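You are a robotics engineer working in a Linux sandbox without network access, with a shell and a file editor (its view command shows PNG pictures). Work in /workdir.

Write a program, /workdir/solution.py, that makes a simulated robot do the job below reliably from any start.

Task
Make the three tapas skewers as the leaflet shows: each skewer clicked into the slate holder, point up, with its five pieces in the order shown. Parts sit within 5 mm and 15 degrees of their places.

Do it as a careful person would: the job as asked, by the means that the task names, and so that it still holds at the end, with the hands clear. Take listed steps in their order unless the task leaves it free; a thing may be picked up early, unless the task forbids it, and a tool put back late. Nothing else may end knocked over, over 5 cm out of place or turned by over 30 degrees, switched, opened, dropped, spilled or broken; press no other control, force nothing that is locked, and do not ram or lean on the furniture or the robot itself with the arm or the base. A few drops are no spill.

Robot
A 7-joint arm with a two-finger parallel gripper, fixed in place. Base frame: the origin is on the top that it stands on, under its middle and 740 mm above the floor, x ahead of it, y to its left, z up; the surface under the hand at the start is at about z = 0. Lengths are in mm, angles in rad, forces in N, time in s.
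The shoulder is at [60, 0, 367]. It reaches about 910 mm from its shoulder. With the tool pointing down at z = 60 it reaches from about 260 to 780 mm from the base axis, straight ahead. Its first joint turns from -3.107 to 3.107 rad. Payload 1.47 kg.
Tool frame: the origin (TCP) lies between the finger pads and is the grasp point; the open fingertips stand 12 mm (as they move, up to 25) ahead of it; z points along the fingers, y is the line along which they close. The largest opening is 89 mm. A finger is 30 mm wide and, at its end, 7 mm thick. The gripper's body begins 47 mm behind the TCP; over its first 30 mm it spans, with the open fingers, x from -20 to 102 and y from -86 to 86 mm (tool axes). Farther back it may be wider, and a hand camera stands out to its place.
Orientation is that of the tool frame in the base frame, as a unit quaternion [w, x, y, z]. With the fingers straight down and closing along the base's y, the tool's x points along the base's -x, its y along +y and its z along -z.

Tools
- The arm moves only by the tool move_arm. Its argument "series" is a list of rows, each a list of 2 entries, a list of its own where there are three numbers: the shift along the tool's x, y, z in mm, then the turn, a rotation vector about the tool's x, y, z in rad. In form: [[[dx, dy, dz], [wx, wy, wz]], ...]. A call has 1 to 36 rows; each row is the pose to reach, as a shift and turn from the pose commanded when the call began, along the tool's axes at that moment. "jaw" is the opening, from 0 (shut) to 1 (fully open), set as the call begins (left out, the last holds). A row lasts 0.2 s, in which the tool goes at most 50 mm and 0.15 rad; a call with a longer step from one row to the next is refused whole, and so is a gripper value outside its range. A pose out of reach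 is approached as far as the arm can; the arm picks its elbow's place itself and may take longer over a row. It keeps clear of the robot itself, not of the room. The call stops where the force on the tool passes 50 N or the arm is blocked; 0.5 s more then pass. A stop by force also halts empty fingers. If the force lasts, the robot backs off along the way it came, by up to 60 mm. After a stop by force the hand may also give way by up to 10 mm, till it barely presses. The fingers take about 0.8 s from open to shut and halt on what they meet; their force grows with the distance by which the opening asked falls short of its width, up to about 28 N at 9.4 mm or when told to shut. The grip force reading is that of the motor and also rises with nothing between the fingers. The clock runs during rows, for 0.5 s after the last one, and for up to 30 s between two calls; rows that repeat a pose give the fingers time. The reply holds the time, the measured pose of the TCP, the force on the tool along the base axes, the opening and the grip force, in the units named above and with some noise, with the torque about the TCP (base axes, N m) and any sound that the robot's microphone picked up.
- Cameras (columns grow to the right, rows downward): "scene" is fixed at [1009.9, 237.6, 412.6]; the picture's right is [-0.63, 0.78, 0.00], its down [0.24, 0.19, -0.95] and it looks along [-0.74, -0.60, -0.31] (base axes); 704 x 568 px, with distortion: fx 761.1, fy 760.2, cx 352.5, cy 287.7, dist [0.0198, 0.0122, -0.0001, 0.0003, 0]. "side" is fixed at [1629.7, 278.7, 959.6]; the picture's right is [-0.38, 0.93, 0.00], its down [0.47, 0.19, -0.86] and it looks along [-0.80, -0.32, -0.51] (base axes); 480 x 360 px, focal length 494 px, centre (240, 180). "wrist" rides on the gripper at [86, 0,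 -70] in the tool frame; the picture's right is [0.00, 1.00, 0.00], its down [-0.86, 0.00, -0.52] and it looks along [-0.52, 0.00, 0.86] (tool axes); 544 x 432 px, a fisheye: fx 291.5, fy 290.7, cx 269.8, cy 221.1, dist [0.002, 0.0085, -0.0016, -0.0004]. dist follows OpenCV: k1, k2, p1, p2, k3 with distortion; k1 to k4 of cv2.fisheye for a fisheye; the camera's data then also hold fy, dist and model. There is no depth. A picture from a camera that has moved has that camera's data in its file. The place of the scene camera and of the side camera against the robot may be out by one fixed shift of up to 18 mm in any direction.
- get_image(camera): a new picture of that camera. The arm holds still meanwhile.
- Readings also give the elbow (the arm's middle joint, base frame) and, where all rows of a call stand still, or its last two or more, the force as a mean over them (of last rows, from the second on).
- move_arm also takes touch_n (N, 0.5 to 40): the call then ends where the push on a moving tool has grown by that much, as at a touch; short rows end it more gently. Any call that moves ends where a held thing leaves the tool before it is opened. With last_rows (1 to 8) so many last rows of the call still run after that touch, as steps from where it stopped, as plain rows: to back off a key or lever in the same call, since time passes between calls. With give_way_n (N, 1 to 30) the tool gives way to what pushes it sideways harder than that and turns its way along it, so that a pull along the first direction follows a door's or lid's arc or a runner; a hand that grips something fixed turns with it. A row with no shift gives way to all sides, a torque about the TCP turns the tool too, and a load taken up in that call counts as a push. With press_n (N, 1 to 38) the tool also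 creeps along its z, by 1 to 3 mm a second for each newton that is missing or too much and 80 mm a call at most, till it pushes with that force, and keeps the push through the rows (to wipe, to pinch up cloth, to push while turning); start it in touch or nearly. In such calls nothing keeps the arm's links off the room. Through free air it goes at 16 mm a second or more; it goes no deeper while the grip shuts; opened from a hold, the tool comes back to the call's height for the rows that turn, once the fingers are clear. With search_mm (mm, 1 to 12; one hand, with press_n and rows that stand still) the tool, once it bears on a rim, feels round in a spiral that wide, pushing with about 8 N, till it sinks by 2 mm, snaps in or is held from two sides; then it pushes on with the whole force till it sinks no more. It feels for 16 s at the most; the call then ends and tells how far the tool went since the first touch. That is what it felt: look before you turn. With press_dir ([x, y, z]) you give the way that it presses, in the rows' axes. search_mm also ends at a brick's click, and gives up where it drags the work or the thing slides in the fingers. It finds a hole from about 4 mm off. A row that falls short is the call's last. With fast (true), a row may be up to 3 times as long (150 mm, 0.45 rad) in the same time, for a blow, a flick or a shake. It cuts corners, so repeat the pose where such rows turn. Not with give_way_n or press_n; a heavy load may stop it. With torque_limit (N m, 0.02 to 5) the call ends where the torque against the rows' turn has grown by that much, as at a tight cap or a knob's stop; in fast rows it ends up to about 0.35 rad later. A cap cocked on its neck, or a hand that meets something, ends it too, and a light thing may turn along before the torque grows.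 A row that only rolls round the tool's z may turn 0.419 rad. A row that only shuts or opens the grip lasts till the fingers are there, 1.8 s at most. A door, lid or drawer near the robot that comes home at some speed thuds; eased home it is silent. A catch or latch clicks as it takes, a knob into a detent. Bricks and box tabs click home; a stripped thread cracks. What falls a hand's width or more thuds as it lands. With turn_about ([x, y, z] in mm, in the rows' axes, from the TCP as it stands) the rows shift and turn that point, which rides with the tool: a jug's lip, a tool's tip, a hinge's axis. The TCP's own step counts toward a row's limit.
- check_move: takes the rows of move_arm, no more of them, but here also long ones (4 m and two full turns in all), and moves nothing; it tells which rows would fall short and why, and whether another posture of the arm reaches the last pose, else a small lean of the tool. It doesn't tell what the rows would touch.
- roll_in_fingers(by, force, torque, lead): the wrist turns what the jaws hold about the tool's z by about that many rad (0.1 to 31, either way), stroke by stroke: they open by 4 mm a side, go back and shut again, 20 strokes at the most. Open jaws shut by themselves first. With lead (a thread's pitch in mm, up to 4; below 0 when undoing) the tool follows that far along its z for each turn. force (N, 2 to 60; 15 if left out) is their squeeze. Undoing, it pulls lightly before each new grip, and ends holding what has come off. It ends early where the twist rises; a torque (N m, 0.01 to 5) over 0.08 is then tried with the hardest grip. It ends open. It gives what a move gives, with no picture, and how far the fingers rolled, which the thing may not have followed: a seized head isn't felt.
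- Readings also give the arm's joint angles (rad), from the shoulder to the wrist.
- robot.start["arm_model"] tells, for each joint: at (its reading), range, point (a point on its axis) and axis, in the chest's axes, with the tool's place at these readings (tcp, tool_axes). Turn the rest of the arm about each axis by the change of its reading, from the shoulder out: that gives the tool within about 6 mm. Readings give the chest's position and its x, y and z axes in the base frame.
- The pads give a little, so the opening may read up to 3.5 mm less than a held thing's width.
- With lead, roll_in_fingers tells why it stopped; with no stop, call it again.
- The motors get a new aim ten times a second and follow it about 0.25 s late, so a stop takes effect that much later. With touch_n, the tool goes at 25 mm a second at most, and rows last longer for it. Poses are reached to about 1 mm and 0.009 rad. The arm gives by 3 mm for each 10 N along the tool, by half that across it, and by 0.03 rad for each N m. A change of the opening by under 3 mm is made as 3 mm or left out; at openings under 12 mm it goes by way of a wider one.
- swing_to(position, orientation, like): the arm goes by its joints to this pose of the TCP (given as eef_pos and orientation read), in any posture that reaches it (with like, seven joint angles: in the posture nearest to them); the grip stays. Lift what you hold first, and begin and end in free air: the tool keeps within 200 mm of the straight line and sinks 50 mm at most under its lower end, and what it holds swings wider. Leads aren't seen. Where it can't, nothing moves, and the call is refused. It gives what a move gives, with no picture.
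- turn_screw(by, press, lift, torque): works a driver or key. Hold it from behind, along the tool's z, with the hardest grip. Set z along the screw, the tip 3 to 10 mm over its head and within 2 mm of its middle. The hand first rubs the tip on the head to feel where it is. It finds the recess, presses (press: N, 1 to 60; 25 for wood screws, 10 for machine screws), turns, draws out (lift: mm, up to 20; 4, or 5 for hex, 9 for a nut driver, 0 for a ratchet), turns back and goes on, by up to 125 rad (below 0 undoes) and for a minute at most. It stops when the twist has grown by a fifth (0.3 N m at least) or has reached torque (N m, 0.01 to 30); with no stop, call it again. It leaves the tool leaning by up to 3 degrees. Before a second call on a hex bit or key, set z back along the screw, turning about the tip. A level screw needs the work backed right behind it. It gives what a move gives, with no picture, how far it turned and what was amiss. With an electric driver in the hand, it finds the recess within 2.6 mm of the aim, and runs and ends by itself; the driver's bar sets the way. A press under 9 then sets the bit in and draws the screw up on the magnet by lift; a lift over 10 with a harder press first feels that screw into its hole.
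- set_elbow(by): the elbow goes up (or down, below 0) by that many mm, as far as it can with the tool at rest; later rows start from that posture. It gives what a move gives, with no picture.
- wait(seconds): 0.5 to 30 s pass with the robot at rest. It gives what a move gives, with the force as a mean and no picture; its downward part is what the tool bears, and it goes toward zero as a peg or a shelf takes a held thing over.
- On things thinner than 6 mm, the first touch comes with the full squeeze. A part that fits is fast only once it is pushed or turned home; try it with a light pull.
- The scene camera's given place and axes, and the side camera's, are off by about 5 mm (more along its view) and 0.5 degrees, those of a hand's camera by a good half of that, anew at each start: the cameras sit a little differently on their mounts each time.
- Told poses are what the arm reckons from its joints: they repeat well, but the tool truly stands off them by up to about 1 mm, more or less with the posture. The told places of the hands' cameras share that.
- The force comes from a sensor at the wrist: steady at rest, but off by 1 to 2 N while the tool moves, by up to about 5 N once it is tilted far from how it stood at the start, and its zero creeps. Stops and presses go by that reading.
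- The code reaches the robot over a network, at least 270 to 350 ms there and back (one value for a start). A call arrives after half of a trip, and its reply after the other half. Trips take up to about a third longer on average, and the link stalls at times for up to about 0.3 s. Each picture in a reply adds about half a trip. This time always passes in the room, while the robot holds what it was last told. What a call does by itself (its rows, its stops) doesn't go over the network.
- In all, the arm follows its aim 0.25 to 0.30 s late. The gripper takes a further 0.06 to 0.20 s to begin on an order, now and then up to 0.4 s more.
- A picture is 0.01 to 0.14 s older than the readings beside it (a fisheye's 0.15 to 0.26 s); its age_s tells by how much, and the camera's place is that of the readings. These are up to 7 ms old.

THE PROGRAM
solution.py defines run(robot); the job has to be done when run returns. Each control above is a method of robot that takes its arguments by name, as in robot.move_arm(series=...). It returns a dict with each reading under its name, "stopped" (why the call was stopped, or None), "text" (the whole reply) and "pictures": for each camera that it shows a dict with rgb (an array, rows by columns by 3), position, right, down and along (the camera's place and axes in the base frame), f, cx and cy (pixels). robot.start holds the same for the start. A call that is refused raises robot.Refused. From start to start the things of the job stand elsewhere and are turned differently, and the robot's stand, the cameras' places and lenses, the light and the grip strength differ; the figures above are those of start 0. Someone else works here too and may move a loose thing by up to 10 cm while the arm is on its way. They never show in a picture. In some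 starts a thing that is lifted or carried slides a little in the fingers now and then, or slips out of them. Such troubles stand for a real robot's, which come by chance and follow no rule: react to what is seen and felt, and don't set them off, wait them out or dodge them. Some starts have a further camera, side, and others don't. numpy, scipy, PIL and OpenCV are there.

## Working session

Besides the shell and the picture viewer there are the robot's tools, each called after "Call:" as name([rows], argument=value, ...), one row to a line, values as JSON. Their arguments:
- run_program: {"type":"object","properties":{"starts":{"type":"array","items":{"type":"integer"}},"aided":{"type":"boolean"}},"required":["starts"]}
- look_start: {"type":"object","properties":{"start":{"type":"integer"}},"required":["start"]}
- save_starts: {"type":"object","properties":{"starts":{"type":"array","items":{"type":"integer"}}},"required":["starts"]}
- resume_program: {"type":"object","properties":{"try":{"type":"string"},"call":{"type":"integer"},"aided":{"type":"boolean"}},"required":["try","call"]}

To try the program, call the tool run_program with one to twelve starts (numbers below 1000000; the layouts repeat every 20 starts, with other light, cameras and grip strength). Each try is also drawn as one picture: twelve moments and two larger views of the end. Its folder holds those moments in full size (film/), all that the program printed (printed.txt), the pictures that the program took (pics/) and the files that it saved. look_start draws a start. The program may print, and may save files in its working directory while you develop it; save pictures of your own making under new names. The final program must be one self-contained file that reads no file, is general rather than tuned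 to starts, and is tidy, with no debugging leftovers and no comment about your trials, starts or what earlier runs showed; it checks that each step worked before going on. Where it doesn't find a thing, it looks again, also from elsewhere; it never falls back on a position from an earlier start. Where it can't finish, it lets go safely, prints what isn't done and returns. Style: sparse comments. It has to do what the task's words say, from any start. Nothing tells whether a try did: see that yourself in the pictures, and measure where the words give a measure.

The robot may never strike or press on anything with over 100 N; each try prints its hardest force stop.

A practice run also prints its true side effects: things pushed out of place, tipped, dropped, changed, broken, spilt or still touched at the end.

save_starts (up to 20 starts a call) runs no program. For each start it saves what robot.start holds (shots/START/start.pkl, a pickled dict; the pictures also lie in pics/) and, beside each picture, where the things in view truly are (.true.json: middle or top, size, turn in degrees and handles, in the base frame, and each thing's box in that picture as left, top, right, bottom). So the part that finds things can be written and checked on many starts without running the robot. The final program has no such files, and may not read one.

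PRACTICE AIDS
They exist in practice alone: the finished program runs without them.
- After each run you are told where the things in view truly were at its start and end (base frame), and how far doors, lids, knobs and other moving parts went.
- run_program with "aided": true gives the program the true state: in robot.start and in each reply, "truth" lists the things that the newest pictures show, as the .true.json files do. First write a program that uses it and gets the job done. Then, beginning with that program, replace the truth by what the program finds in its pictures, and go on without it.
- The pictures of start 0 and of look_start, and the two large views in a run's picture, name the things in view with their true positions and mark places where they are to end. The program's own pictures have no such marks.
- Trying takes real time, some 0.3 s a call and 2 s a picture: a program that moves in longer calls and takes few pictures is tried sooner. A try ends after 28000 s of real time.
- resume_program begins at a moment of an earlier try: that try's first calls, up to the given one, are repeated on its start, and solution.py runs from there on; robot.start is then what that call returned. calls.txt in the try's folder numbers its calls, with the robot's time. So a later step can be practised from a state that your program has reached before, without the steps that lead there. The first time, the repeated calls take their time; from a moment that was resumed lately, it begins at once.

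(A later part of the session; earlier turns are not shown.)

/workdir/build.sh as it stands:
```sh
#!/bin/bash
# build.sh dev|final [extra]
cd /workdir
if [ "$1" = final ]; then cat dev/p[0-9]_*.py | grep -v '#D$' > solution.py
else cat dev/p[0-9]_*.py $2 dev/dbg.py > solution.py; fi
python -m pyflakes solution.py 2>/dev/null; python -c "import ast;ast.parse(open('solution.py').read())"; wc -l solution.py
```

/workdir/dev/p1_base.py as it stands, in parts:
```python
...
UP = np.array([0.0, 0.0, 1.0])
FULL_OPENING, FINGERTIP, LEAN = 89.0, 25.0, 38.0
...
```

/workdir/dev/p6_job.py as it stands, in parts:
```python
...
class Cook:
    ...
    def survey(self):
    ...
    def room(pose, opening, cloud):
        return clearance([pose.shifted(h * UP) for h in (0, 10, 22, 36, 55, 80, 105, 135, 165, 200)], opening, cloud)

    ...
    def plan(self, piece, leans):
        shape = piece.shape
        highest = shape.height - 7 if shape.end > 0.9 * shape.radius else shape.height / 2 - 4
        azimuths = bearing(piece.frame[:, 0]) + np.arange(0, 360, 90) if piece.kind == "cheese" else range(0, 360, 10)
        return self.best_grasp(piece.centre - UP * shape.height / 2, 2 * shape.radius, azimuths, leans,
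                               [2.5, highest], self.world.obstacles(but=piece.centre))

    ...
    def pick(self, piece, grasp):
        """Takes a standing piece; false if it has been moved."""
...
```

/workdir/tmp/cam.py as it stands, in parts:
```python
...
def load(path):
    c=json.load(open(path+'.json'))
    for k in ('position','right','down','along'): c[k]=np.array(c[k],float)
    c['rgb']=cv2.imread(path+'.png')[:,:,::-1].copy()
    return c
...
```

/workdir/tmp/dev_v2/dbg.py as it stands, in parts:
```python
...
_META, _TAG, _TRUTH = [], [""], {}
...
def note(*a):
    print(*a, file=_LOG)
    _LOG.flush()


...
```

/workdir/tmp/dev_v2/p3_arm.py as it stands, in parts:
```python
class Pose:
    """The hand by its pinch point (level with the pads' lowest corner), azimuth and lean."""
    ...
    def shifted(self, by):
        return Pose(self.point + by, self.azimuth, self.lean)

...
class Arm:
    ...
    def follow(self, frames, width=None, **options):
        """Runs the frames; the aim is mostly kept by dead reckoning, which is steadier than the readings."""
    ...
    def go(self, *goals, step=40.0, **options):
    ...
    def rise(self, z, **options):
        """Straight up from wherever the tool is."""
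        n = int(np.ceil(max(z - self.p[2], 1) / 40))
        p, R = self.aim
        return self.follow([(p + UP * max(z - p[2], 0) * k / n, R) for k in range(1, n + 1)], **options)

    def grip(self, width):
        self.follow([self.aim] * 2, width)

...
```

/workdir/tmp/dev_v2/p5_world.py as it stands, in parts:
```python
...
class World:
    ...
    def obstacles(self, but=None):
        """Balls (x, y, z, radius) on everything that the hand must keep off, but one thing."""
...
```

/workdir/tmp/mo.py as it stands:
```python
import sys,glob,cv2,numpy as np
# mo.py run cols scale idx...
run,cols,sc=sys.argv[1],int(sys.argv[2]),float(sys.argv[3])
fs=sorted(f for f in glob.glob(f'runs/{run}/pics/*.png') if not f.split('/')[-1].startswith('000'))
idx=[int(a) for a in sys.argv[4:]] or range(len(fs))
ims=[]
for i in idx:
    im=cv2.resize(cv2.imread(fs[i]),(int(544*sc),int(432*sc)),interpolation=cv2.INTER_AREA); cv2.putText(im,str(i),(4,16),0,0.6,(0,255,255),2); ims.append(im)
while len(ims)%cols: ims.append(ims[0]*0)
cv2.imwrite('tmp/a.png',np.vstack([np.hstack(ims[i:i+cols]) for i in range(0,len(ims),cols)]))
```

```bash
cd /workdir && python - <<'E'
import pickle,numpy as np
for run,name,idx in (('021_start5','cherry tomato',range(57,63)),('021_start6','green olive',range(77,98))):
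    M=pickle.load(open(f'runs/{run}/meta.pkl','rb'))
    for i in idx:
        m=M[i]; print(run,i,m['tag'],[(t['centre'],t['tilt'],t['yaw'],t['size'],{k:v for k,v in t.items() if k not in('name','centre','tilt','yaw','size','box','foot_top_z')}) for t in m['truth'] if t['name']==name and (t['centre'][2]<40 or t['centre'][2]>170) and (name!='cherry tomato' or t['centre'][0]<100)] if i in (58,59,60,78,79,80,81,82,83,84,85,94,95,96,97) else '')
E
python tmp/mo.py 021_start5 3 0.8 58 59 60
```

```text
021_start5 57 check onion 2 
021_start5 58 look tomato [([10.0, -380.0, 16.0], 0, -163.0, [27.0, 27.0, 24.0], {})]
021_start5 59 between tomato [([10.0, -380.0, 16.0], 0, -163.0, [27.0, 27.0, 24.0], {})]
021_start5 60 hover tomato 0 []
021_start5 61 check tomato 0 
021_start5 62 look green olive 
021_start6 77 hover green olive 2 
021_start6 78 check green olive 2 [([334.0, -412.0, 13.0], 0, -138.0, [23.0, 23.0, 26.0], {})]
021_start6 79 look green olive [([271.0, -386.0, 11.0], 104, -109.0, [23.0, 23.0, 26.0], {})]
021_start6 80 again green olive [([269.0, -385.0, 11.0], 90, -114.0, [23.0, 23.0, 26.0], {})]
021_start6 81 look green olive [([269.0, -385.0, 11.0], 90, -114.0, [23.0, 23.0, 26.0], {})]
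021_start6 82 between green olive [([269.0, -385.0, 11.0], 90, -114.0, [23.0, 23.0, 26.0], {})]
021_start6 83 hover green olive 0 [([346.0, -281.0, 209.0], 90, -32.0, [23.0, 23.0, 26.0], {})]
021_start6 84 hover green olive 0 [([346.0, -284.0, 213.0], 70, -20.0, [23.0, 23.0, 26.0], {})]
021_start6 85 search -42.29977872798197 [([262.0, -193.0, 11.0], 90, 119.0, [23.0, 23.0, 26.0], {})]
021_start6 86 survey (0, -40) 
021_start6 87 survey (-240, -30) 
021_start6 88 survey (-130, -20) 
021_start6 89 survey (0, 0) 
021_start6 90 survey (60, 20) 
021_start6 91 survey (280, 0) 
021_start6 92 survey (200, -40) 
021_start6 93 look green olive 
021_start6 94 between green olive [([262.0, -193.0, 11.0], 90, 119.0, [23.0, 23.0, 26.0], {})]
021_start6 95 again green olive [([262.0, -193.0, 11.0], 90, 119.0, [23.0, 23.0, 26.0], {})]
021_start6 96 look green olive [([262.0, -193.0, 11.0], 90, 119.0, [23.0, 23.0, 26.0], {})]
021_start6 97 between green olive [([262.0, -193.0, 11.0], 90, 119.0, [23.0, 23.0, 26.0], {})]
```

View /workdir/tmp/a.png

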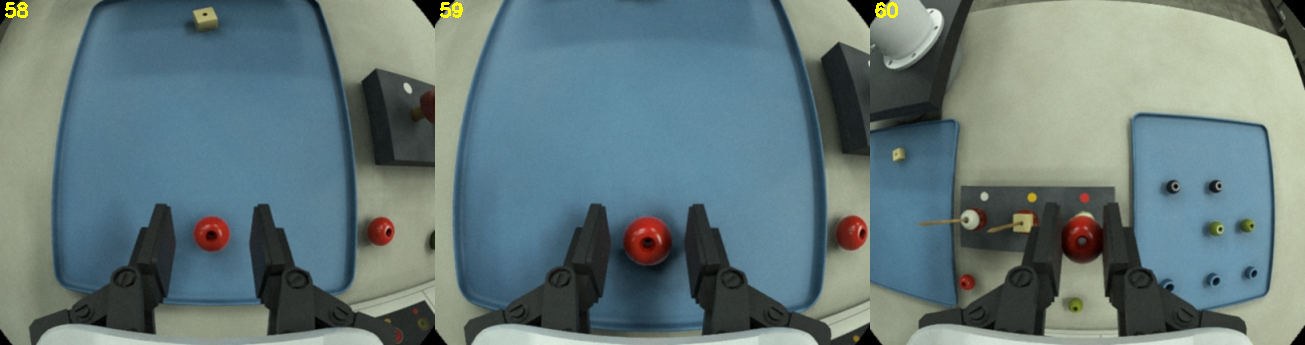

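```bash
cd /workdir && for r in 011 012 013 014 015 016 017 018; do echo "== $r"; cat runs/${r}_*/printed.txt | cut -c1-330 | head -12; done
```

```text
== 011
24.2 170.9 26.0 4.4 stopped in row 2: the held thing left the tool; the commanded pose is now the measured one
24.2 172.8 24.5 3.5 None
46 174.5 46.4 0.1 None
46 176.4 46.4 0.0 None
['stopped', 'text', 'time_s', 'eef_pos', 'orientation', 'wrist_force', 'wrist_torque', 'opening', 'grasp_force', 'joint angles', 'elbow', "joints allow a turn about the tool's z of", 'chest position', 'chest axes', 'pictures', 'arm_model']
== 012
== 013
== 014
[(31.6, 0.1, ''), (28.7, 0.3, ''), (26.0, 2.8, 'L'), (42.3, 0.1, '')]
[(32.5, 0.1, ''), (28.4, 0.1, ''), (25.2, 2.3, ''), (42.0, 0.0, '')]
[(32.0, 0.0, ''), (28.1, 0.1, ''), (25.7, 1.5, ''), (41.7, 0.1, '')]
[(32.5, 0.1, ''), (28.4, 0.1, ''), (25.2, 2.3, ''), (42.0, 0.0, '')]
[(32.0, 0.1, ''), (28.1, 0.2, ''), (25.7, 1.9, ''), (42.3, 0.1, '')]
[(32.5, 0.1, ''), (28.4, 0.1, ''), (25.2, 3.1, ''), (42.0, 0.2, '')]
[(32.0, 0.0, ''), (28.1, 0.0, ''), (25.7, 1.3, ''), (42.3, 0.0, '')]
[(32.5, 0.1, ''), (28.4, 0.0, ''), (25.2, 2.2, ''), (42.0, 0.2, '')]
[(32.0, 0.0, ''), (28.1, 0.0, ''), (25.2, 2.8, ''), (42.0, 0.0, '')]
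[(32.0, 0.1, ''), (28.1, 0.1, ''), (25.2, 2.8, ''), (42.0, 0.1, '')]
[(32.0, 0.1, ''), (28.1, 0.1, ''), (25.2, 1.9, ''), (42.0, 0.1, '')]
[(32.0, 0.0, ''), (28.1, 0.1, ''), (25.7, 2.0, ''), (42.3, 0.1, '')]
== 015
(25.7, 2.7, '')(25.7, 2.5, '')(25.7, 2.4, '')(25.7, 2.4, '')(25.7, 2.2, '')(25.7, 2.8, '')(25.7, 2.8, '')(25.7, 2.7, '')(25.7, 2.9, '')(25.2, 1.0, 'L')(25.2, 1.1, 'L')(25.2, 1.0, 'L')(25.2, 1.3, 'L')(25.7, 1.1, '')
== 016
29.4: 29.6 0.0 | 29.6 0.0 | 29.6 0.1 | 29.6 0.1 | 29.6 0.1 | 29.6 0.0 | 
28.4: 28.7 0.1 | 28.7 0.2 | 28.7 0.1 | 28.7 0.0 | 28.7 0.0 | 28.7 0.1 | 
27.8: 28.1 1.2 | 28.4 0.9 | 27.5 1.0 | 28.1 0.6 | 28.4 0.8 | 27.5 1.0 | 
27.4: 28.1 0.2 L| 27.5 0.8 | 28.1 0.1 | 27.5 0.1 L| 27.2 0.9 | 27.5 1.5 | 
27.0: 27.2 0.8 | 27.2 0.1 L| 26.9 0.8 | 27.2 1.8 | 27.5 1.2 | 27.2 1.1 | 
26.6: 27.5 1.0 | 26.9 1.0 | 27.5 0.7 | 26.9 1.7 | 26.4 0.1 L| 27.2 0.6 | 
26.6: 26.9 1.2 | 27.2 1.3 | 27.2 1.2 | 26.9 1.2 | 27.2 1.2 | 27.2 1.0 | 
26.3: 26.9 1.2 | 26.4 1.5 | 26.9 1.6 | 27.2 1.0 | 26.4 1.4 | 26.4 0.6 | 
26.3: 27.2 1.3 | 26.9 1.6 | 27.2 1.5 | 26.4 1.3 | 26.9 1.6 | 27.2 0.8 | 
== 017
[276.2, -285.3, 103.0]
time_s: 100.8
eef_pos: [282.1, -292.7, 101.4]
orientation: [-0.229, 0.667, 0.67, 0.232]
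wrist_force: [1.6, 0.9, 7.5]
mean force: [-0.27, 0.79, 9.07]
wrist_torque: [-0.05, 0.09, 0.08]
opening: 3.1
grasp_force: 24.9
joint angles: [-0.988, 0.531, -0.108, 2.068, 0.37, 1.183, -2.927]
elbow: [162.2, -163.9, 592.9]
joints allow a turn about the tool's z of: [6.283, -0.175]
== 018
[ 276.1 -280.    77.9]
 -1.2  -1.8  -4 | -0.7  -1.5  -4 | -0.5  -1.9  -4 |  0.9  -0.8  -4 |  1.4  -2.2  -4 |
 -1.9  -0.6  -4 | -0.6  -0.9  -4 |  0.3  -0.4  -4 |  0.8  -1.3  -4 |  1.9  -0.5  -4 |
 -1.6  -0.1  -4 | -1.1   0.1  -4 |  0.5  -0.1  -4 |  0.2  -0.5  -4 |  1.8   0.1  -4 |
 -1.3   1.3  -6 | -0.2   0.9  -6 | -0.1   1.0 in  |  0.3   0.5  -6 |  1.8   0.4  -5 |
 -0.8   1.2 in  | -0.4   2.2 in  | -0.4   2.0 in  |  0.7   1.4  -5 |  1.7   1.7  -4 |
```

```bash
cd /workdir && cat > dev/e10.py <<'E'


KN = {'gherkin chunk': 'gherkin', 'pearl onion': 'onion', 'cherry tomato': 'tomato', 'black olive': 'black olive', 'green olive': 'green olive', 'chorizo slice': 'chorizo', 'cheese cube': 'cheese'}


def run(robot):
    cook = Cook(robot)
    arm, world = cook.arm, cook.world
    cook.survey()
    off = int(arm.white[0] * 7) % 4
    count = {}

    def pinch(piece):
        w = 2 * piece.shape.radius
        k = count[piece.kind] = count.get(piece.kind, -1) + 1
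        bite = ((2.0, 2.8, 3.6, 4.4) if piece.kind == "chorizo" else (1.8, 3.2, 5.5, 9.0))[(off + 2 * k + k // 2) % 4]
        same = [t for t in _TRUTH["now"] if KN.get(t["name"]) == piece.kind]
        out = []
        for i in range(14):
            arm.grip(w + (4 if i % 2 else 14))
            arm.follow([arm.aim] * 3, w - bite)
            out.append("%.1f/%.1f%s" % (arm.opening, arm.squeeze, "!" if arm.stopped else ""))
        note("EXP", piece.kind, piece.centre.round(), bite, " ".join(out))
        arm.grip(w + 14)
    cook.pinch = pinch
    for piece in [p for p in world.pieces if p.kind != "cheese"]:
        try:
            grasp = cook.plan(piece, [LEAN]) or cook.plan(piece, [12, 0])
            if grasp:
                cook.pick(piece, grasp)
        except Trouble as t:
            note("T", t)
    arm.rise(300)
E
./build.sh dev dev/e10.py
```

```text
1278 solution.py
```

Call:
run_program(starts=[5,1,8], aided=true)

```text
start 5: the program ran to its end; ended at 866 s after 504 calls; force stops 0; side effects: bd chorizo1 broken; picture: runs/022_start5/film.png
truly, at the start (base frame, mm): slate skewer holder middle [275.0, -280.0, 16.0], turned -180.0 degrees; gherkin chunk middle [266.0, -409.0, 8.0], turned -128.0 degrees; pearl onion middle [471.0, -172.0, 14.0], turned -180.0 degrees; cherry tomato middle [162.0, -387.0, 12.0], turned -18.0 degrees; black olive middle [473.0, -235.0, 15.0], turned -180.0 degrees; green olive middle [332.0, -408.0, 13.0], turned 161.0 degrees; chorizo slice middle [77.0, -245.0, 10.0], turned 180.0 degrees; cheese cube middle [71.0, -180.0, 12.0], turned 180.0 degrees; green olive middle [545.0, -300.0, 17.0], turned -163.0 degrees; cheese cube middle [3.0, -180.0, 12.0], turned -163.0 degrees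; cherry tomato middle [10.0, -380.0, 16.0], turned -163.0 degrees; chorizo slice middle [9.0, -245.0, 10.0], turned -163.0 degrees; pearl onion middle [539.0, -172.0, 14.0], turned -163.0 degrees; gherkin chunk middle [11.0, -315.0, 12.0], turned -163.0 degrees; green olive middle [609.0, -300.0, 17.0], turned -146.0 degrees; black olive middle [547.0, -235.0, 15.0], turned -163.0 degrees
truly, at the end (base frame, mm): slate skewer holder middle [275.0, -280.0, 16.0], turned -180.0 degrees; gherkin chunk middle [264.0, -410.0, 8.0], turned -118.0 degrees; pearl onion middle [471.0, -172.0, 14.0], turned -180.0 degrees; cherry tomato middle [162.0, -387.0, 12.0], turned -16.0 degrees; black olive middle [473.0, -235.0, 15.0], turned 172.0 degrees; green olive middle [332.0, -408.0, 13.0], turned 163.0 degrees; chorizo slice middle [78.0, -245.0, 10.0], turned -175.0 degrees; cheese cube middle [71.0, -180.0, 12.0], turned -180.0 degrees; green olive middle [544.0, -300.0, 17.0], turned -167.0 degrees; cheese cube middle [3.0, -180.0, 12.0], turned -163.0 degrees; cherry tomato middle [11.0, -379.0, 16.0], turned -157.0 degrees; chorizo slice middle [10.0, -245.0, 10.0], turned -167.0 degrees; pearl onion middle [540.0, -172.0, 14.0], turned -157.0 degrees; gherkin chunk middle [11.0, -315.0, 12.0], turned -162.0 degrees; green olive middle [608.0, -300.0, 17.0], turned -148.0 degrees; black olive middle [547.0, -235.0, 15.0], turned -163.0 degrees

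start 1: the program ran to its end; ended at 909 s after 499 calls; force stops 0; side effects: bd tomato0 broken; bd green1 broken; bd gherkin1 broken; bd black1 broken; picture: runs/022_start1/film.png
truly, at the start (base frame, mm): slate skewer holder middle [275.0, -280.0, 16.0], turned 180.0 degrees; gherkin chunk middle [265.0, -413.0, 8.0], turned 113.0 degrees; pearl onion middle [471.0, -172.0, 14.0], turned 180.0 degrees; cherry tomato middle [120.0, -319.0, 16.0], turned 152.0 degrees; black olive middle [473.0, -235.0, 15.0], turned 180.0 degrees; green olive middle [361.0, -402.0, 13.0], turned 114.0 degrees; chorizo slice middle [77.0, -245.0, 10.0], turned 180.0 degrees; cheese cube middle [71.0, -180.0, 12.0], turned 180.0 degrees; green olive middle [545.0, -300.0, 17.0], turned -163.0 degrees; cheese cube middle [3.0, -180.0, 12.0], turned -163.0 degrees; cherry tomato middle [10.0, -380.0, 16.0], turned -163.0 degrees; chorizo slice middle [9.0, -245.0, 10.0], turned -163.0 degrees; pearl onion middle [539.0, -172.0, 14.0], turned -163.0 degrees; gherkin chunk middle [11.0, -315.0, 12.0], turned -163.0 degrees; green olive middle [609.0, -300.0, 17.0], turned -146.0 degrees; black olive middle [547.0, -235.0, 15.0], turned -163.0 degrees
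truly, at the end (base frame, mm): slate skewer holder middle [275.0, -280.0, 16.0], turned 180.0 degrees; gherkin chunk middle [264.0, -413.0, 8.0], turned 107.0 degrees; pearl onion middle [471.0, -173.0, 14.0], turned 180.0 degrees; cherry tomato middle [120.0, -318.0, 16.0], turned 152.0 degrees; black olive middle [473.0, -236.0, 15.0], turned 173.0 degrees; green olive middle [361.0, -402.0, 13.0], turned 115.0 degrees; chorizo slice middle [78.0, -244.0, 10.0], turned -173.0 degrees; cheese cube middle [72.0, -180.0, 12.0], turned -180.0 degrees; green olive middle [545.0, -300.0, 17.0], turned -167.0 degrees; cheese cube middle [3.0, -180.0, 12.0], turned -163.0 degrees; cherry tomato middle [11.0, -380.0, 16.0], turned -168.0 degrees; chorizo slice middle [9.0, -243.0, 10.0], turned -167.0 degrees; pearl onion middle [539.0, -172.0, 14.0], turned -157.0 degrees; gherkin chunk middle [11.0, -315.0, 12.0], turned -149.0 degrees; green olive middle [608.0, -300.0, 17.0], turned -147.0 degrees; black olive middle [547.0, -235.0, 15.0], turned -163.0 degrees

start 8: the program ran to its end; ended at 821 s after 464 calls; force stops 0; side effects: none; picture: runs/022_start8/film.png
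truly, at the start (base frame, mm): slate skewer holder middle [275.0, -280.0, 16.0], turned 180.0 degrees; gherkin chunk middle [248.0, -411.0, 8.0], turned -125.0 degrees; pearl onion middle [471.0, -172.0, 14.0], turned 180.0 degrees; cherry tomato middle [82.0, -356.0, 16.0], turned 165.0 degrees; black olive middle [473.0, -235.0, 15.0], turned 180.0 degrees; green olive middle [342.0, -392.0, 13.0], turned 42.0 degrees; chorizo slice middle [77.0, -245.0, 10.0], turned 180.0 degrees; cheese cube middle [71.0, -180.0, 12.0], turned 180.0 degrees; green olive middle [545.0, -300.0, 17.0], turned -163.0 degrees; cheese cube middle [3.0, -180.0, 12.0], turned -163.0 degrees; cherry tomato middle [10.0, -380.0, 16.0], turned -163.0 degrees; chorizo slice middle [9.0, -245.0, 10.0], turned -163.0 degrees; pearl onion middle [539.0, -172.0, 14.0], turned -163.0 degrees; gherkin chunk middle [11.0, -315.0, 12.0], turned -163.0 degrees; green olive middle [609.0, -300.0, 17.0], turned -146.0 degrees; black olive middle [547.0, -235.0, 15.0], turned -163.0 degrees
truly, at the end (base frame, mm): slate skewer holder middle [275.0, -280.0, 16.0], turned 180.0 degrees; gherkin chunk middle [249.0, -412.0, 8.0], turned -118.0 degrees; pearl onion middle [471.0, -173.0, 14.0], turned 180.0 degrees; cherry tomato middle [82.0, -356.0, 16.0], turned 165.0 degrees; black olive middle [473.0, -236.0, 15.0], turned 172.0 degrees; green olive middle [342.0, -392.0, 13.0], turned 39.0 degrees; chorizo slice middle [78.0, -244.0, 10.0], turned -172.0 degrees; cheese cube middle [71.0, -180.0, 12.0], turned 180.0 degrees; green olive middle [545.0, -300.0, 17.0], turned -167.0 degrees; cheese cube middle [3.0, -180.0, 12.0], turned -163.0 degrees; cherry tomato middle [10.0, -380.0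, 16.0], turned -167.0 degrees; chorizo slice middle [10.0, -244.0, 10.0], turned -167.0 degrees; pearl onion middle [539.0, -172.0, 14.0], turned -157.0 degrees; gherkin chunk middle [11.0, -315.0, 12.0], turned -159.0 degrees; green olive middle [608.0, -300.0, 17.0], turned -147.0 degrees; black olive middle [546.0, -235.0, 15.0], turned -163.0 degrees
```

```bash
cd /workdir && for s in 5 1 8; do echo == $s; grep -E "^EXP|^T " runs/022_start$s/log.txt | sort | sed 's/EXP //'; done
```

```text
== 5
black olive [ 473. -235.   16.] 5.5 18.1/14.5 18.1/14.4 18.1/16.2 18.1/15.0 18.1/15.0 18.1/15.1 18.1/15.2 18.1/14.8 18.1/12.8 18.1/14.1 18.1/13.9 18.1/13.5 18.1/13.5 18.1/15.9
black olive [ 546. -235.   16.] 1.8 18.8/1.6 18.8/2.3 18.8/2.3 18.8/2.8 18.8/2.5 18.8/2.5 18.8/3.0 18.8/2.5 18.8/2.7 18.8/2.4 18.8/2.8 18.8/2.6 18.8/3.1 18.8/2.4
chorizo [   9. -246.   11.] 3.6 27.2/2.2 27.2/2.4 27.2/2.7 29.3/1.4! 26.8/0.0! 26.8/0.7 26.4/0.1! 27.2/0.8 26.8/1.5 26.8/1.2 26.4/0.9 26.8/0.6 27.2/1.5 26.4/1.4
chorizo [  76. -245.   11.] 2.0 27.9/1.2 28.3/1.9 27.9/1.8 28.3/1.1 28.9/1.0 28.3/1.2 28.9/1.1 27.9/0.9 27.9/0.5 28.3/1.3 27.9/1.1 28.3/1.1 28.9/1.5 27.9/0.6
gherkin [  10. -315.   13.] 1.8 23.9/4.2 23.6/5.6 23.6/6.2 23.6/6.2 23.6/5.6 23.6/5.4 23.6/5.6 23.6/6.2 23.6/5.8 23.6/5.8 23.6/5.9 23.6/6.4 23.6/6.1 23.6/5.9
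gherkin [ 267. -409.    9.] 5.5 21.7/13.0 21.7/12.7 21.7/12.6 21.7/12.7 21.7/12.9 21.7/12.5 21.7/12.8 21.7/12.7 21.7/12.5 21.7/12.6 21.7/12.8 21.7/12.8 21.7/13.0 21.7/12.4
green olive [ 333. -407.   14.] 5.5 19.6/13.8 19.6/12.5 19.6/12.4 19.6/12.0 19.6/12.8 19.6/13.2 19.6/13.2 19.6/12.4 19.6/12.8 19.6/12.5 19.6/12.4 19.6/13.0 19.6/12.7 19.6/12.8
green olive [ 545. -299.   18.] 1.8 20.3/2.5 20.7/1.2 20.7/1.5 20.7/1.2 20.7/2.1 20.7/0.8 20.7/1.9 20.7/0.9 20.7/1.9 20.7/1.1 20.7/1.6 20.7/0.7 20.7/2.5 20.7/0.9
green olive [ 608. -299.   18.] 3.2 21.3/9.6 21.3/7.3 21.3/9.3 21.3/9.6 21.3/7.5 20.7/9.8 21.3/7.5 21.3/7.8 21.3/7.5 20.7/9.5 21.3/8.0 21.3/7.5 21.3/7.2 21.3/6.7
onion [ 471. -173.   15.] 1.8 23.6/5.4 23.6/8.0 23.6/8.0 23.6/8.3 23.6/8.0 23.6/6.9 23.6/7.6 23.6/7.3 23.6/8.0 23.6/7.3 23.6/7.6 23.6/7.9 23.6/7.2 23.6/7.4
onion [ 539. -173.   15.] 5.5 22.0/16.0 22.0/15.0 22.0/16.0 22.0/15.6 22.0/16.3 22.0/16.3 22.0/15.8 22.0/16.0 22.0/16.1 22.0/16.1 22.0/16.5 22.0/15.9 22.0/15.7 22.0/16.1
tomato [  10. -381.   17.] 5.5 22.8/11.1 23.2/9.2 23.2/9.3 23.2/8.8 23.2/10.1 23.2/9.6 22.8/9.6 23.2/9.5 22.8/11.1 23.2/9.6 22.8/10.3 23.2/9.2 23.2/10.3 23.2/9.8
tomato [ 161. -387.   13.] 1.8 24.9/1.1 24.9/2.0 25.3/0.8 24.9/2.3 25.3/0.9 24.9/1.6 24.9/0.9 24.9/2.7 24.9/0.6 24.9/1.9 24.9/0.5 24.9/1.6 24.9/0.5 25.3/1.1
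== 1
black olive [ 473. -235.   16.] 3.2 18.4/4.6 18.4/5.8 18.4/6.3 17.9/6.8 18.4/6.2 18.4/6.0 18.4/5.9 18.4/5.4 18.4/6.9 18.4/5.8 18.4/5.9 18.4/6.0 17.9/6.3 18.4/5.6
black olive [ 546. -235.   16.] 9.0 14.0/13.0 14.0/13.1 14.0/12.6 14.0/12.9 14.0/12.7 14.0/13.3 14.0/13.0 14.0/13.1 14.0/12.7 14.0/13.7 14.0/12.8 14.0/12.7 14.0/13.1 14.0/13.1
chorizo [   9. -245.   11.] 2.8 31.5/2.0! 26.9/2.5 27.1/2.3 27.6/2.0 26.5/3.1 26.5/2.7 26.5/2.8 26.5/2.6 26.9/2.4 26.5/2.8 27.1/2.3 27.6/1.6 32.4/1.8! 27.6/1.0
chorizo [  77. -245.   11.] 4.4 28.1/0.1! 25.5/0.9! 26.0/0.0! 25.5/1.7 26.0/0.8 26.0/1.5 25.5/0.4 26.0/1.6 26.0/0.5 26.5/1.1 25.5/0.7 26.0/0.8 26.0/1.0 26.5/0.2
gherkin [  11. -315.   13.] 9.0 19.6/16.1 19.6/16.3 19.6/16.0 19.6/16.7 19.6/15.0 19.6/15.6 19.6/15.3 19.6/15.8 19.6/15.4 19.6/16.3 19.6/16.0 18.9/13.4 18.4/14.0 18.4/13.8
gherkin [ 266. -413.    9.] 3.2 22.1/6.2 22.1/6.3 22.1/5.7 22.1/5.2 22.1/6.0 22.1/5.7 22.1/5.7 22.1/6.7 22.1/6.5 22.1/6.6 22.1/6.7 22.1/6.9 22.1/5.8 22.1/6.1
green olive [ 361. -401.   14.] 3.2 20.7/8.6 21.2/7.6 21.2/7.9 21.2/7.2 20.7/9.5 20.7/9.4 21.2/7.8 21.2/7.5 20.7/9.5 21.2/7.7 20.7/9.6 21.2/7.8 21.2/7.1 21.2/7.7
green olive [ 545. -300.   18.] 9.0 16.8/14.7 16.3/16.3 16.3/16.7 16.3/16.7 16.8/14.5 16.3/16.6 16.3/16.3 16.3/16.1 16.3/15.8 16.3/16.9 16.3/16.4 16.3/16.1 16.3/16.9 16.3/16.2
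green olive [ 609. -300.   18.] 1.8 20.5/1.3! 20.7/0.7 20.5/1.4 20.7/0.8 20.7/1.3 20.5/1.3 20.7/0.8 20.5/1.4 20.7/1.4 20.7/0.4 20.5/2.1 20.7/0.8 20.5/1.5 20.7/1.1
onion [ 471. -173.   15.] 9.0 23.7/22.1 23.7/27.7 23.7/22.6 23.7/22.3 23.7/21.7 23.7/22.3 23.7/22.1 23.7/28.3 23.7/22.4 23.7/22.2 23.7/22.4 23.7/22.0 23.7/23.1 23.7/27.5
onion [ 539. -173.   15.] 3.2 22.1/7.3 22.1/8.3 22.1/5.7 22.1/6.0 22.1/5.4 22.1/5.9 22.1/5.8 22.1/5.8 22.1/5.0 22.1/5.7 22.1/6.1 22.1/5.9 22.1/5.9 22.1/5.2
tomato [  11. -380.   17.] 3.2 23.7/4.5 22.8/0.1! 22.8/0.0 22.8/0.1 22.8/0.0 22.8/0.0 22.8/0.1 22.8/0.0 22.8/0.1 23.2/0.1 23.2/0.1 23.2/0.1 23.2/0.0 23.2/0.1
tomato [ 119. -319.   17.] 9.0 22.1/16.3 22.1/17.1 22.1/16.2 22.1/17.0 22.1/15.7 22.1/17.2 22.1/16.5 22.1/16.7 22.1/16.2 22.1/16.6 22.1/17.0 22.1/17.1 22.1/17.1 21.6/18.5
== 8
black olive [ 473. -235.   15.] 3.2 19.1/4.7 19.1/4.6 19.1/4.8 19.1/4.8 19.1/5.2 19.1/5.0 19.1/5.0 19.1/5.3 18.3/4.2 18.3/4.4 18.3/2.4 18.3/4.9 18.3/5.1 18.3/4.1
black olive [ 546. -235.   15.] 9.0 17.7/16.0 17.7/15.9 17.7/15.9 17.7/15.9 17.7/15.2 17.7/15.3 17.7/15.3 17.7/16.4 17.7/15.3 17.7/15.4 17.7/15.9 17.7/16.1 17.7/16.9 17.7/15.5
chorizo [   8. -246.   10.] 2.8 28.1/1.9 27.5/2.2 28.1/1.7 27.5/2.0 28.1/1.7 27.5/2.1 29.6/6.7! 27.5/1.9 28.1/2.2 27.5/1.7 28.1/2.1 27.5/2.2 28.1/1.0 27.5/1.5
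chorizo [  77. -246.   10.] 4.4 26.4/2.1 26.4/1.5 26.1/1.9 26.4/1.5 26.1/2.1 26.4/1.7 26.1/1.5 31.9/2.2! 26.1/1.5 26.1/1.9 25.2/4.5 26.1/2.4 26.4/1.9 26.1/1.3
gherkin [  10. -315.   12.] 9.0 23.2/23.1 23.2/22.2 23.2/22.6 22.9/22.4 22.9/22.1 22.9/22.9 22.9/22.7 22.9/23.1 22.9/22.4 22.9/22.3 22.9/22.4 22.9/21.7 22.9/20.4 22.9/20.4
gherkin [ 249. -411.    8.] 3.2 22.9/3.7 22.3/4.6 22.9/3.2 22.3/4.4 22.9/2.9 22.3/5.2 22.9/2.8 22.3/4.6 22.3/3.0 22.3/4.5 22.3/3.4 22.3/4.6 22.3/3.3 22.3/4.6
green olive [ 342. -391.   13.] 3.2 21.2/5.6 21.2/5.3 21.2/6.5 21.2/5.7 21.2/4.9 21.2/5.4 21.2/5.0 21.2/5.2 21.2/4.8 21.2/4.5 21.2/4.8 21.2/5.1 21.2/5.0 21.2/5.0
green olive [ 545. -301.   17.] 9.0 19.1/15.2 19.1/15.8 19.1/14.8 19.1/16.0 19.1/15.7 19.1/15.2 19.1/15.6 19.1/15.0 19.1/15.2 19.1/15.4 19.1/15.1 19.1/15.2 19.1/15.0 19.1/15.6
green olive [ 609. -300.   17.] 1.8 21.5/3.0 21.5/2.4 21.5/2.6 21.5/2.3 21.5/2.7 21.5/2.5 21.5/2.1 21.5/2.7 21.5/2.7 21.5/2.2 21.5/1.8 21.5/2.2 21.5/2.5 21.5/2.9
onion [ 471. -173.   14.] 9.0 23.5/25.3 23.5/21.0 23.5/20.8 23.5/25.8 23.5/20.9 23.5/26.1 23.5/21.1 23.5/21.5 23.5/26.1 23.5/20.8 23.5/20.5 23.5/25.2 23.5/20.9 23.5/25.7
onion [ 539. -173.   14.] 3.2 22.0/3.2 22.0/5.2 22.0/2.7 22.0/3.2 22.0/2.4 22.0/4.9 22.0/2.8 22.0/2.9 22.0/5.6 22.0/3.0 22.0/5.4 22.0/3.1 22.0/4.9 22.0/3.1
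tomato [  10. -380.   16.] 9.0 22.9/15.1 22.9/15.2 22.9/15.2 22.9/14.6 22.9/14.7 22.9/15.0 22.9/15.0 22.9/14.9 22.9/14.6 22.9/15.1 22.9/14.6 22.9/14.9 22.9/15.0 22.9/14.8
```

```bash
cd /workdir && cat > dev/e11.py <<'E'


def run(robot):
    cook = Cook(robot)
    arm, world = cook.arm, cook.world
    cook.survey()

    def pinch(piece):
        w = 2 * piece.shape.radius
        bites = (1.6, 2.0, 2.3) if piece.kind == "chorizo" else (2.4, 3.2, 4.0, 5.0)
        base, cloud = arm.pose, world.obstacles(but=piece.centre)
        turns = [a for a in (0, 13, 26, -13, -26) if cook.room(Pose(base.point, base.azimuth + a), w + 10, cloud) > 3]
        out = {b: [] for b in bites}
        for i in range(44 if piece.kind == "tomato" else 21):
            bite = bites[i % len(bites)]
            pose = Pose(base.point, base.azimuth + turns[i % len(turns)])
            arm.grip(w + 10)
            arm.go(pose)
            arm.follow([arm.aim] * 3, w - bite)
            s = "%d:%.1f/%.1f%s" % (i, arm.opening, arm.squeeze, "!" if arm.stopped else "")
            arm.go(pose.shifted(5 * UP), pose, step=2)
            out[bite].append(s + (">%.1f/%.1f" % (arm.opening, arm.squeeze) if abs(float(s.split("/")[1].strip("!")) - arm.squeeze) > 0.6 + 0.25 * arm.squeeze or arm.squeeze < 0.3 or arm.stopped else "") + ("!" if arm.stopped else ""))
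            if arm.stopped:
                arm.go(pose)
        for b in bites:
            note("EXP", piece.kind, piece.centre.round()[0], b, " ".join(out[b]))
        arm.grip(w + 14)
    cook.pinch = pinch
    for piece in [p for p in world.pieces if p.kind in ("tomato", "chorizo")]:
        try:
            grasp = cook.plan(piece, [LEAN])
            if grasp:
                cook.pick(piece, grasp)
        except Trouble as t:
            note("T", t)
    arm.rise(300)
E
./build.sh dev dev/e11.py
```

```text
1281 solution.py
```

Call:
run_program(starts=[5,1,6])

```text
start 5: the program ran to its end; ended at 1058 s after 579 calls; force stops 0; side effects: bd tomato0 broken; bd tomato1 broken; picture: runs/023_start5/film.png
truly, at the start (base frame, mm): slate skewer holder middle [275.0, -280.0, 16.0], turned -180.0 degrees; gherkin chunk middle [266.0, -409.0, 8.0], turned -128.0 degrees; pearl onion middle [471.0, -172.0, 14.0], turned -180.0 degrees; cherry tomato middle [162.0, -387.0, 12.0], turned -18.0 degrees; black olive middle [473.0, -235.0, 15.0], turned -180.0 degrees; green olive middle [332.0, -408.0, 13.0], turned 161.0 degrees; chorizo slice middle [77.0, -245.0, 10.0], turned 180.0 degrees; cheese cube middle [71.0, -180.0, 12.0], turned 180.0 degrees; green olive middle [545.0, -300.0, 17.0], turned -163.0 degrees; cheese cube middle [3.0, -180.0, 12.0], turned -163.0 degrees; cherry tomato middle [10.0, -380.0, 16.0], turned -163.0 degrees; chorizo slice middle [9.0, -245.0, 10.0], turned -163.0 degrees; pearl onion middle [539.0, -172.0, 14.0], turned -163.0 degrees; gherkin chunk middle [11.0, -315.0, 12.0], turned -163.0 degrees; green olive middle [609.0, -300.0, 17.0], turned -146.0 degrees; black olive middle [547.0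, -235.0, 15.0], turned -163.0 degrees
truly, at the end (base frame, mm): slate skewer holder middle [275.0, -280.0, 16.0], turned -180.0 degrees; gherkin chunk middle [266.0, -409.0, 8.0], turned -128.0 degrees; pearl onion middle [471.0, -172.0, 14.0], turned -180.0 degrees; cherry tomato middle [163.0, -388.0, 12.0], turned -26.0 degrees; black olive middle [473.0, -235.0, 15.0], turned -180.0 degrees; green olive middle [332.0, -408.0, 13.0], turned 161.0 degrees; chorizo slice middle [79.0, -244.0, 10.0], turned -166.0 degrees; cheese cube middle [71.0, -180.0, 12.0], turned 180.0 degrees; green olive middle [545.0, -300.0, 17.0], turned -163.0 degrees; cheese cube middle [3.0, -180.0, 12.0], turned -163.0 degrees; cherry tomato middle [11.0, -380.0, 16.0], turned -157.0 degrees; chorizo slice middle [17.0, -243.0, 10.0], turned -150.0 degrees; pearl onion middle [539.0, -172.0, 14.0], turned -163.0 degrees; gherkin chunk middle [11.0, -315.0, 12.0], turned -163.0 degrees; green olive middle [609.0, -300.0, 17.0], turned -146.0 degrees; black olive middle [547.0, -235.0, 15.0], turned -163.0 degrees

start 1: the program ran to its end; ended at 742 s after 394 calls; force stops 0; side effects: none; picture: runs/023_start1/film.png
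truly, at the start (base frame, mm): slate skewer holder middle [275.0, -280.0, 16.0], turned 180.0 degrees; gherkin chunk middle [265.0, -413.0, 8.0], turned 113.0 degrees; pearl onion middle [471.0, -172.0, 14.0], turned 180.0 degrees; cherry tomato middle [120.0, -319.0, 16.0], turned 152.0 degrees; black olive middle [473.0, -235.0, 15.0], turned 180.0 degrees; green olive middle [361.0, -402.0, 13.0], turned 114.0 degrees; chorizo slice middle [77.0, -245.0, 10.0], turned 180.0 degrees; cheese cube middle [71.0, -180.0, 12.0], turned 180.0 degrees; green olive middle [545.0, -300.0, 17.0], turned -163.0 degrees; cheese cube middle [3.0, -180.0, 12.0], turned -163.0 degrees; cherry tomato middle [10.0, -380.0, 16.0], turned -163.0 degrees; chorizo slice middle [9.0, -245.0, 10.0], turned -163.0 degrees; pearl onion middle [539.0, -172.0, 14.0], turned -163.0 degrees; gherkin chunk middle [11.0, -315.0, 12.0], turned -163.0 degrees; green olive middle [609.0, -300.0, 17.0], turned -146.0 degrees; black olive middle [547.0, -235.0, 15.0], turned -163.0 degrees
truly, at the end (base frame, mm): slate skewer holder middle [275.0, -280.0, 16.0], turned 180.0 degrees; gherkin chunk middle [265.0, -413.0, 8.0], turned 113.0 degrees; pearl onion middle [471.0, -172.0, 14.0], turned 180.0 degrees; cherry tomato middle [50.0, -372.0, 16.0], turned 156.0 degrees; black olive middle [473.0, -235.0, 15.0], turned 180.0 degrees; green olive middle [361.0, -402.0, 13.0], turned 114.0 degrees; chorizo slice middle [84.0, -240.0, 10.0], turned -164.0 degrees; cheese cube middle [71.0, -180.0, 12.0], turned 180.0 degrees; green olive middle [545.0, -300.0, 17.0], turned -163.0 degrees; cheese cube middle [3.0, -180.0, 12.0], turned -163.0 degrees; cherry tomato middle [16.0, -380.0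, 16.0], turned -165.0 degrees; chorizo slice middle [13.0, -243.0, 10.0], turned -159.0 degrees; pearl onion middle [539.0, -172.0, 14.0], turned -163.0 degrees; gherkin chunk middle [11.0, -315.0, 12.0], turned -163.0 degrees; green olive middle [609.0, -300.0, 17.0], turned -146.0 degrees; black olive middle [547.0, -235.0, 15.0], turned -163.0 degrees

start 6: the program ran to its end; ended at 1067 s after 577 calls; force stops 0; side effects: none; picture: runs/023_start6/film.png
truly, at the start (base frame, mm): slate skewer holder middle [275.0, -280.0, 16.0], turned 180.0 degrees; gherkin chunk middle [103.0, -293.0, 12.0], turned 37.0 degrees; pearl onion middle [471.0, -172.0, 14.0], turned 180.0 degrees; cherry tomato middle [218.0, -411.0, 12.0], turned -103.0 degrees; black olive middle [473.0, -235.0, 15.0], turned 180.0 degrees; green olive middle [334.0, -412.0, 13.0], turned -138.0 degrees; chorizo slice middle [77.0, -245.0, 10.0], turned 180.0 degrees; cheese cube middle [71.0, -180.0, 12.0], turned 180.0 degrees; green olive middle [545.0, -300.0, 17.0], turned -163.0 degrees; cheese cube middle [3.0, -180.0, 12.0], turned -163.0 degrees; cherry tomato middle [10.0, -380.0, 16.0], turned -163.0 degrees; chorizo slice middle [9.0, -245.0, 10.0], turned -163.0 degrees; pearl onion middle [539.0, -172.0, 14.0], turned -163.0 degrees; gherkin chunk middle [11.0, -315.0, 12.0], turned -163.0 degrees; green olive middle [609.0, -300.0, 17.0], turned -146.0 degrees; black olive middle [547.0, -235.0, 15.0], turned -163.0 degrees
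truly, at the end (base frame, mm): slate skewer holder middle [275.0, -280.0, 16.0], turned 180.0 degrees; gherkin chunk middle [103.0, -293.0, 12.0], turned 37.0 degrees; pearl onion middle [471.0, -172.0, 14.0], turned 180.0 degrees; cherry tomato middle [220.0, -412.0, 12.0], turned -86.0 degrees; black olive middle [473.0, -235.0, 15.0], turned 180.0 degrees; green olive middle [334.0, -412.0, 13.0], turned -138.0 degrees; chorizo slice middle [61.0, -291.0, 10.0], turned -177.0 degrees; cheese cube middle [71.0, -180.0, 12.0], turned 180.0 degrees; green olive middle [545.0, -300.0, 17.0], turned -163.0 degrees; cheese cube middle [3.0, -180.0, 12.0], turned -163.0 degrees; cherry tomato middle [11.0, -379.0, 16.0], turned -168.0 degrees; chorizo slice middle [13.0, -243.0, 10.0], turned -151.0 degrees; pearl onion middle [539.0, -172.0, 14.0], turned -163.0 degrees; gherkin chunk middle [11.0, -315.0, 12.0], turned -163.0 degrees; green olive middle [609.0, -300.0, 17.0], turned -146.0 degrees; black olive middle [547.0, -235.0, 15.0], turned -163.0 degrees
```

```bash
cd /workdir && for s in 5 1 6; do echo == $s; grep -E "^EXP|^T " runs/023_start$s/log.txt | sed 's/EXP //'; done
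```

```text
== 5
tomato 161.0 2.4 0:23.6/3.9 4:25.3/5.5 8:24.3/1.9 12:24.3/2.2! 16:23.6/0.1>23.6/0.0 20:23.6/0.1>23.6/0.1 24:23.9/1.0 28:23.9/0.5 32:23.9/1.5 36:23.6/0.2>23.6/0.1 40:23.9/0.1>23.9/0.0
tomato 161.0 3.2 1:24.9/7.1 5:23.6/0.3! 9:24.3/4.9 13:23.6/3.1!>23.6/1.9 17:23.6/3.3 21:23.2/1.5 25:23.2/0.2>23.2/0.1 29:23.9/2.5 33:23.6/1.0 37:23.6/2.6 41:23.6/1.1
tomato 161.0 4.0 2:24.9/9.3 6:23.9/5.8 10:22.8/1.9 14:23.6/5.4 18:23.2/3.9 22:23.2/5.2 26:23.2/2.6 30:22.0/1.0 34:23.6/4.9 38:23.2/2.8!>22.8/1.3! 42:22.4/0.0!>22.4/0.0
tomato 161.0 5.0 3:24.3/10.8 7:23.9/10.9 11:23.6/9.2 15:22.0/2.0 19:23.2/8.1 23:22.8/6.8 27:23.2/7.0 31:22.8/6.1 35:22.4/1.0! 39:22.4/6.3 43:21.7/0.1>21.7/0.1
tomato 10.0 2.4 0:24.3/1.9 4:25.3/5.4 8:25.3/5.8 12:24.3/1.3 16:24.9/5.9 20:25.3/5.4 24:23.9/0.2>23.9/0.1 28:23.6/0.0>23.6/0.0 32:23.9/0.1>23.9/0.0 36:23.2/0.0>23.2/0.0 40:23.6/0.0>23.6/0.0
tomato 10.0 3.2 1:24.9/5.9 5:25.3/7.1 9:23.9/2.4 13:24.9/6.8 17:25.3/7.5 21:32.9/0.1!>23.2/0.0 25:23.2/0.1! 29:23.6/1.7 33:23.2/0.0>23.2/0.0 37:23.2/0.0>23.2/0.0 41:22.8/0.6
tomato 10.0 4.0 2:24.9/10.9 6:23.6/4.0 10:24.3/8.8 14:24.9/11.3 18:23.6/4.6 22:23.2/5.6 26:23.2/4.4 30:22.4/0.1>22.4/0.0 34:22.8/2.3! 38:31.5/0.0!>22.8/1.7 42:22.0/0.1>22.0/0.0
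tomato 10.0 5.0 3:23.2/7.4 7:24.3/11.4 11:24.9/12.6 15:23.2/8.6 19:24.3/11.3 23:23.6/9.6 27:21.7/1.7 31:22.4/6.3 35:22.8/6.3 39:21.7/0.1>21.7/0.0 43:22.0/3.4
chorizo 77.0 1.6 0:28.3/1.2 3:28.9/1.1>28.9/0.4 6:28.3/1.0 9:28.9/1.2 12:28.9/0.7 15:28.3/0.1>28.3/0.0 18:28.3/1.3
chorizo 77.0 2.0 1:27.6/1.8 4:27.9/1.4 7:28.3/0.7! 10:27.9/0.0>27.9/0.0 13:28.3/1.4 16:27.6/0.0>27.6/0.1 19:28.9/1.0
chorizo 77.0 2.3 2:27.2/1.7 5:27.9/0.1!>27.9/0.1 8:27.6/1.0 11:27.2/0.0!>27.6/1.0 14:27.6/1.1 17:27.9/1.4 20:27.9/0.5
chorizo 9.0 1.6 0:28.3/0.7 3:26.8/0.8 6:26.8/1.8 9:28.3/0.6 12:28.3/0.1>28.3/0.1 15:28.3/0.5 18:28.3/0.0>28.3/0.1
chorizo 9.0 2.0 1:27.9/0.1! 4:28.3/0.5 7:28.3/1.3 10:28.3/0.4>28.3/0.1 13:27.9/1.1 16:28.3/0.4>28.3/0.1 19:27.9/0.1
chorizo 9.0 2.3 2:26.8/1.4 5:27.6/2.1 8:27.6/0.1! 11:27.6/0.5 14:28.3/0.2 17:27.6/1.7>27.6/0.7 20:27.9/0.3
== 1
chorizo 9.0 1.6 0:28.1/2.4 3:26.9/1.9 6:28.3/1.4 9:28.3/1.0 12:28.8/0.7 15:28.8/0.9 18:28.8/0.3
chorizo 9.0 2.0 1:28.1/1.3 4:28.3/0.9 7:28.3/0.1>28.3/0.2 10:28.1/1.9 13:28.1/1.3 16:28.1/0.6 19:28.1/1.2
chorizo 9.0 2.3 2:27.6/0.8! 5:28.1/1.8 8:28.1/1.0 11:27.1/2.0 14:28.1/0.1!>28.3/0.0 17:28.3/1.2 20:27.1/1.8
chorizo 77.0 1.6 0:28.3/0.5 3:28.8/1.1 6:28.1/1.6 9:28.1/1.8 12:28.3/1.2 15:28.3/0.1!>28.3/0.0 18:28.3/0.9>28.1/0.2
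chorizo 77.0 2.0 1:28.1/2.1 4:28.1/2.4 7:28.3/1.6 10:28.3/1.7>28.3/0.3 13:28.8/0.7 16:27.6/0.0!>28.1/1.0 19:28.1/0.1>28.1/0.1
chorizo 77.0 2.3 2:27.6/1.8 5:26.9/1.1 8:28.1/1.1 11:28.1/1.5 14:27.6/1.9 17:28.1/0.5 20:27.6/1.3
tomato 10.0 2.4 0:25.5/4.3 4:24.4/2.9 8:24.4/2.5 12:24.4/2.4 16:24.4/1.8 20:24.4/2.3 24:24.4/2.6 28:24.4/2.4 32:24.4/2.3 36:24.4/2.6 40:24.4/2.3
tomato 10.0 3.2 1:23.2/0.0!>23.2/0.1 5:23.2/0.1>23.2/0.0 9:23.2/0.4>23.2/0.0 13:23.7/1.0>23.2/0.2 17:23.2/0.0>23.2/0.0 21:23.2/0.1>23.2/0.1 25:23.2/0.1>23.2/0.1 29:23.2/0.1>23.2/0.1 33:23.2/0.0>23.2/0.0 37:23.2/0.0>23.2/0.0 41:23.2/0.0>23.2/0.2
tomato 10.0 4.0 2:23.9/7.4 6:23.9/7.4 10:23.9/7.3 14:23.9/5.7 18:23.9/7.3 22:23.9/8.1 26:23.9/7.8 30:23.9/7.2 34:23.9/8.3 38:23.9/7.9 42:23.9/6.6
tomato 10.0 5.0 3:22.8/6.5 7:22.3/7.1 11:22.8/7.3 15:22.8/5.3 19:22.8/6.2 23:22.3/7.2 27:22.8/6.4 31:22.3/7.6 35:22.8/6.2 39:22.8/6.3 43:22.8/5.6
== 6
tomato 219.0 2.4 0:25.3/5.4 4:23.9/0.0!>23.9/0.1 8:25.3/3.8 12:25.3/4.1 16:24.9/1.9 20:24.9/2.7 24:25.3/2.6 28:24.3/1.3>23.9/0.3 32:24.3/1.9 36:24.9/3.4 40:24.9/3.1
tomato 219.0 3.2 1:23.9/2.4 5:24.9/7.0 9:23.6/1.7 13:24.9/4.6 17:23.6/2.9 21:25.3/5.3 25:24.9/4.4 29:24.3/6.6 33:23.6/1.5! 37:23.9/3.3 41:24.9/5.4
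tomato 219.0 4.0 2:24.9/9.2 6:23.2/6.4 10:24.9/8.7 14:23.2/3.9 18:23.6/3.8 22:23.6/4.7 26:24.9/8.7 30:24.9/7.3 34:23.9/7.0 38:23.2/3.0 42:23.2/5.8
tomato 219.0 5.0 3:24.9/11.8 7:24.3/10.9 11:23.2/7.9 15:24.3/11.6 19:24.3/9.4 23:23.2/6.9 27:23.2/7.6 31:24.3/12.1 35:23.9/9.1 39:23.9/9.9 43:22.8/5.2
tomato 10.0 2.4 0:24.3/2.1 4:25.3/5.9 8:25.3/6.2 12:23.6/0.2>23.6/0.1 16:24.3/2.4 20:24.9/3.2 24:23.2/0.0>23.2/0.2 28:23.9/0.1 32:23.9/1.2 36:23.9/0.1>23.9/0.1 40:23.9/0.0>23.9/0.2
tomato 10.0 3.2 1:25.3/7.7 5:25.3/7.7 9:21.7/21.0>23.2/0.1! 13:23.9/3.5 17:24.3/5.9 21:22.8/1.3 25:23.9/2.1! 29:23.9/2.3 33:23.2/0.0>23.2/0.0 37:23.6/1.8 41:27.6/1.8!
tomato 10.0 4.0 2:24.9/10.0 6:23.6/4.8 10:23.9/4.4 14:24.3/5.0 18:22.8/2.2 22:23.9/5.0 26:23.9/5.4 30:22.4/1.2 34:23.2/3.4 38:23.6/6.4 42:22.0/1.1
tomato 10.0 5.0 3:23.2/8.5 7:24.3/10.6 11:23.9/10.2 15:22.4/4.2 19:23.6/8.0 23:23.9/9.9 27:22.0/3.5! 31:23.2/6.9 35:23.2/6.7 39:22.0/2.7 43:23.2/4.3
chorizo 76.0 1.6 0:28.3/1.2 3:28.3/0.9 6:28.3/1.0 9:28.3/0.1! 12:29.3/1.2 15:28.9/0.0>28.9/0.1 18:28.3/0.1>28.3/0.0
chorizo 76.0 2.0 1:27.6/1.9 4:27.6/1.8 7:27.6/1.1 10:28.3/1.3>27.6/0.1 13:27.9/0.0>27.9/0.1 16:28.3/0.9 19:27.6/0.5>27.6/0.1
chorizo 76.0 2.3 2:27.9/1.1>27.9/0.4 5:27.9/1.6 8:27.9/1.0 11:26.8/1.5 14:27.9/0.2! 17:27.6/1.2 20:27.6/0.1>27.6/0.0
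chorizo 9.0 1.6 0:27.9/2.1 3:27.9/0.0!>27.9/0.1 6:29.3/0.6 9:28.9/0.4>28.9/0.1 12:28.9/0.0>28.9/0.1 15:27.9/0.0>27.9/0.1 18:27.9/0.1>27.9/0.0
chorizo 9.0 2.0 1:28.3/0.5>28.3/1.5 4:28.3/1.7 7:28.3/0.7 10:27.9/0.2>27.9/0.2 13:27.9/0.0>27.6/0.0 16:27.9/0.1>27.9/0.1 19:27.9/0.8>27.9/0.0
chorizo 9.0 2.3 2:27.6/1.0 5:27.9/0.9 8:27.9/1.4 11:27.6/0.0!>27.9/0.2 14:27.9/0.3>27.9/0.0 17:27.9/0.0>27.9/0.0 20:27.9/0.0>27.9/0.1
```

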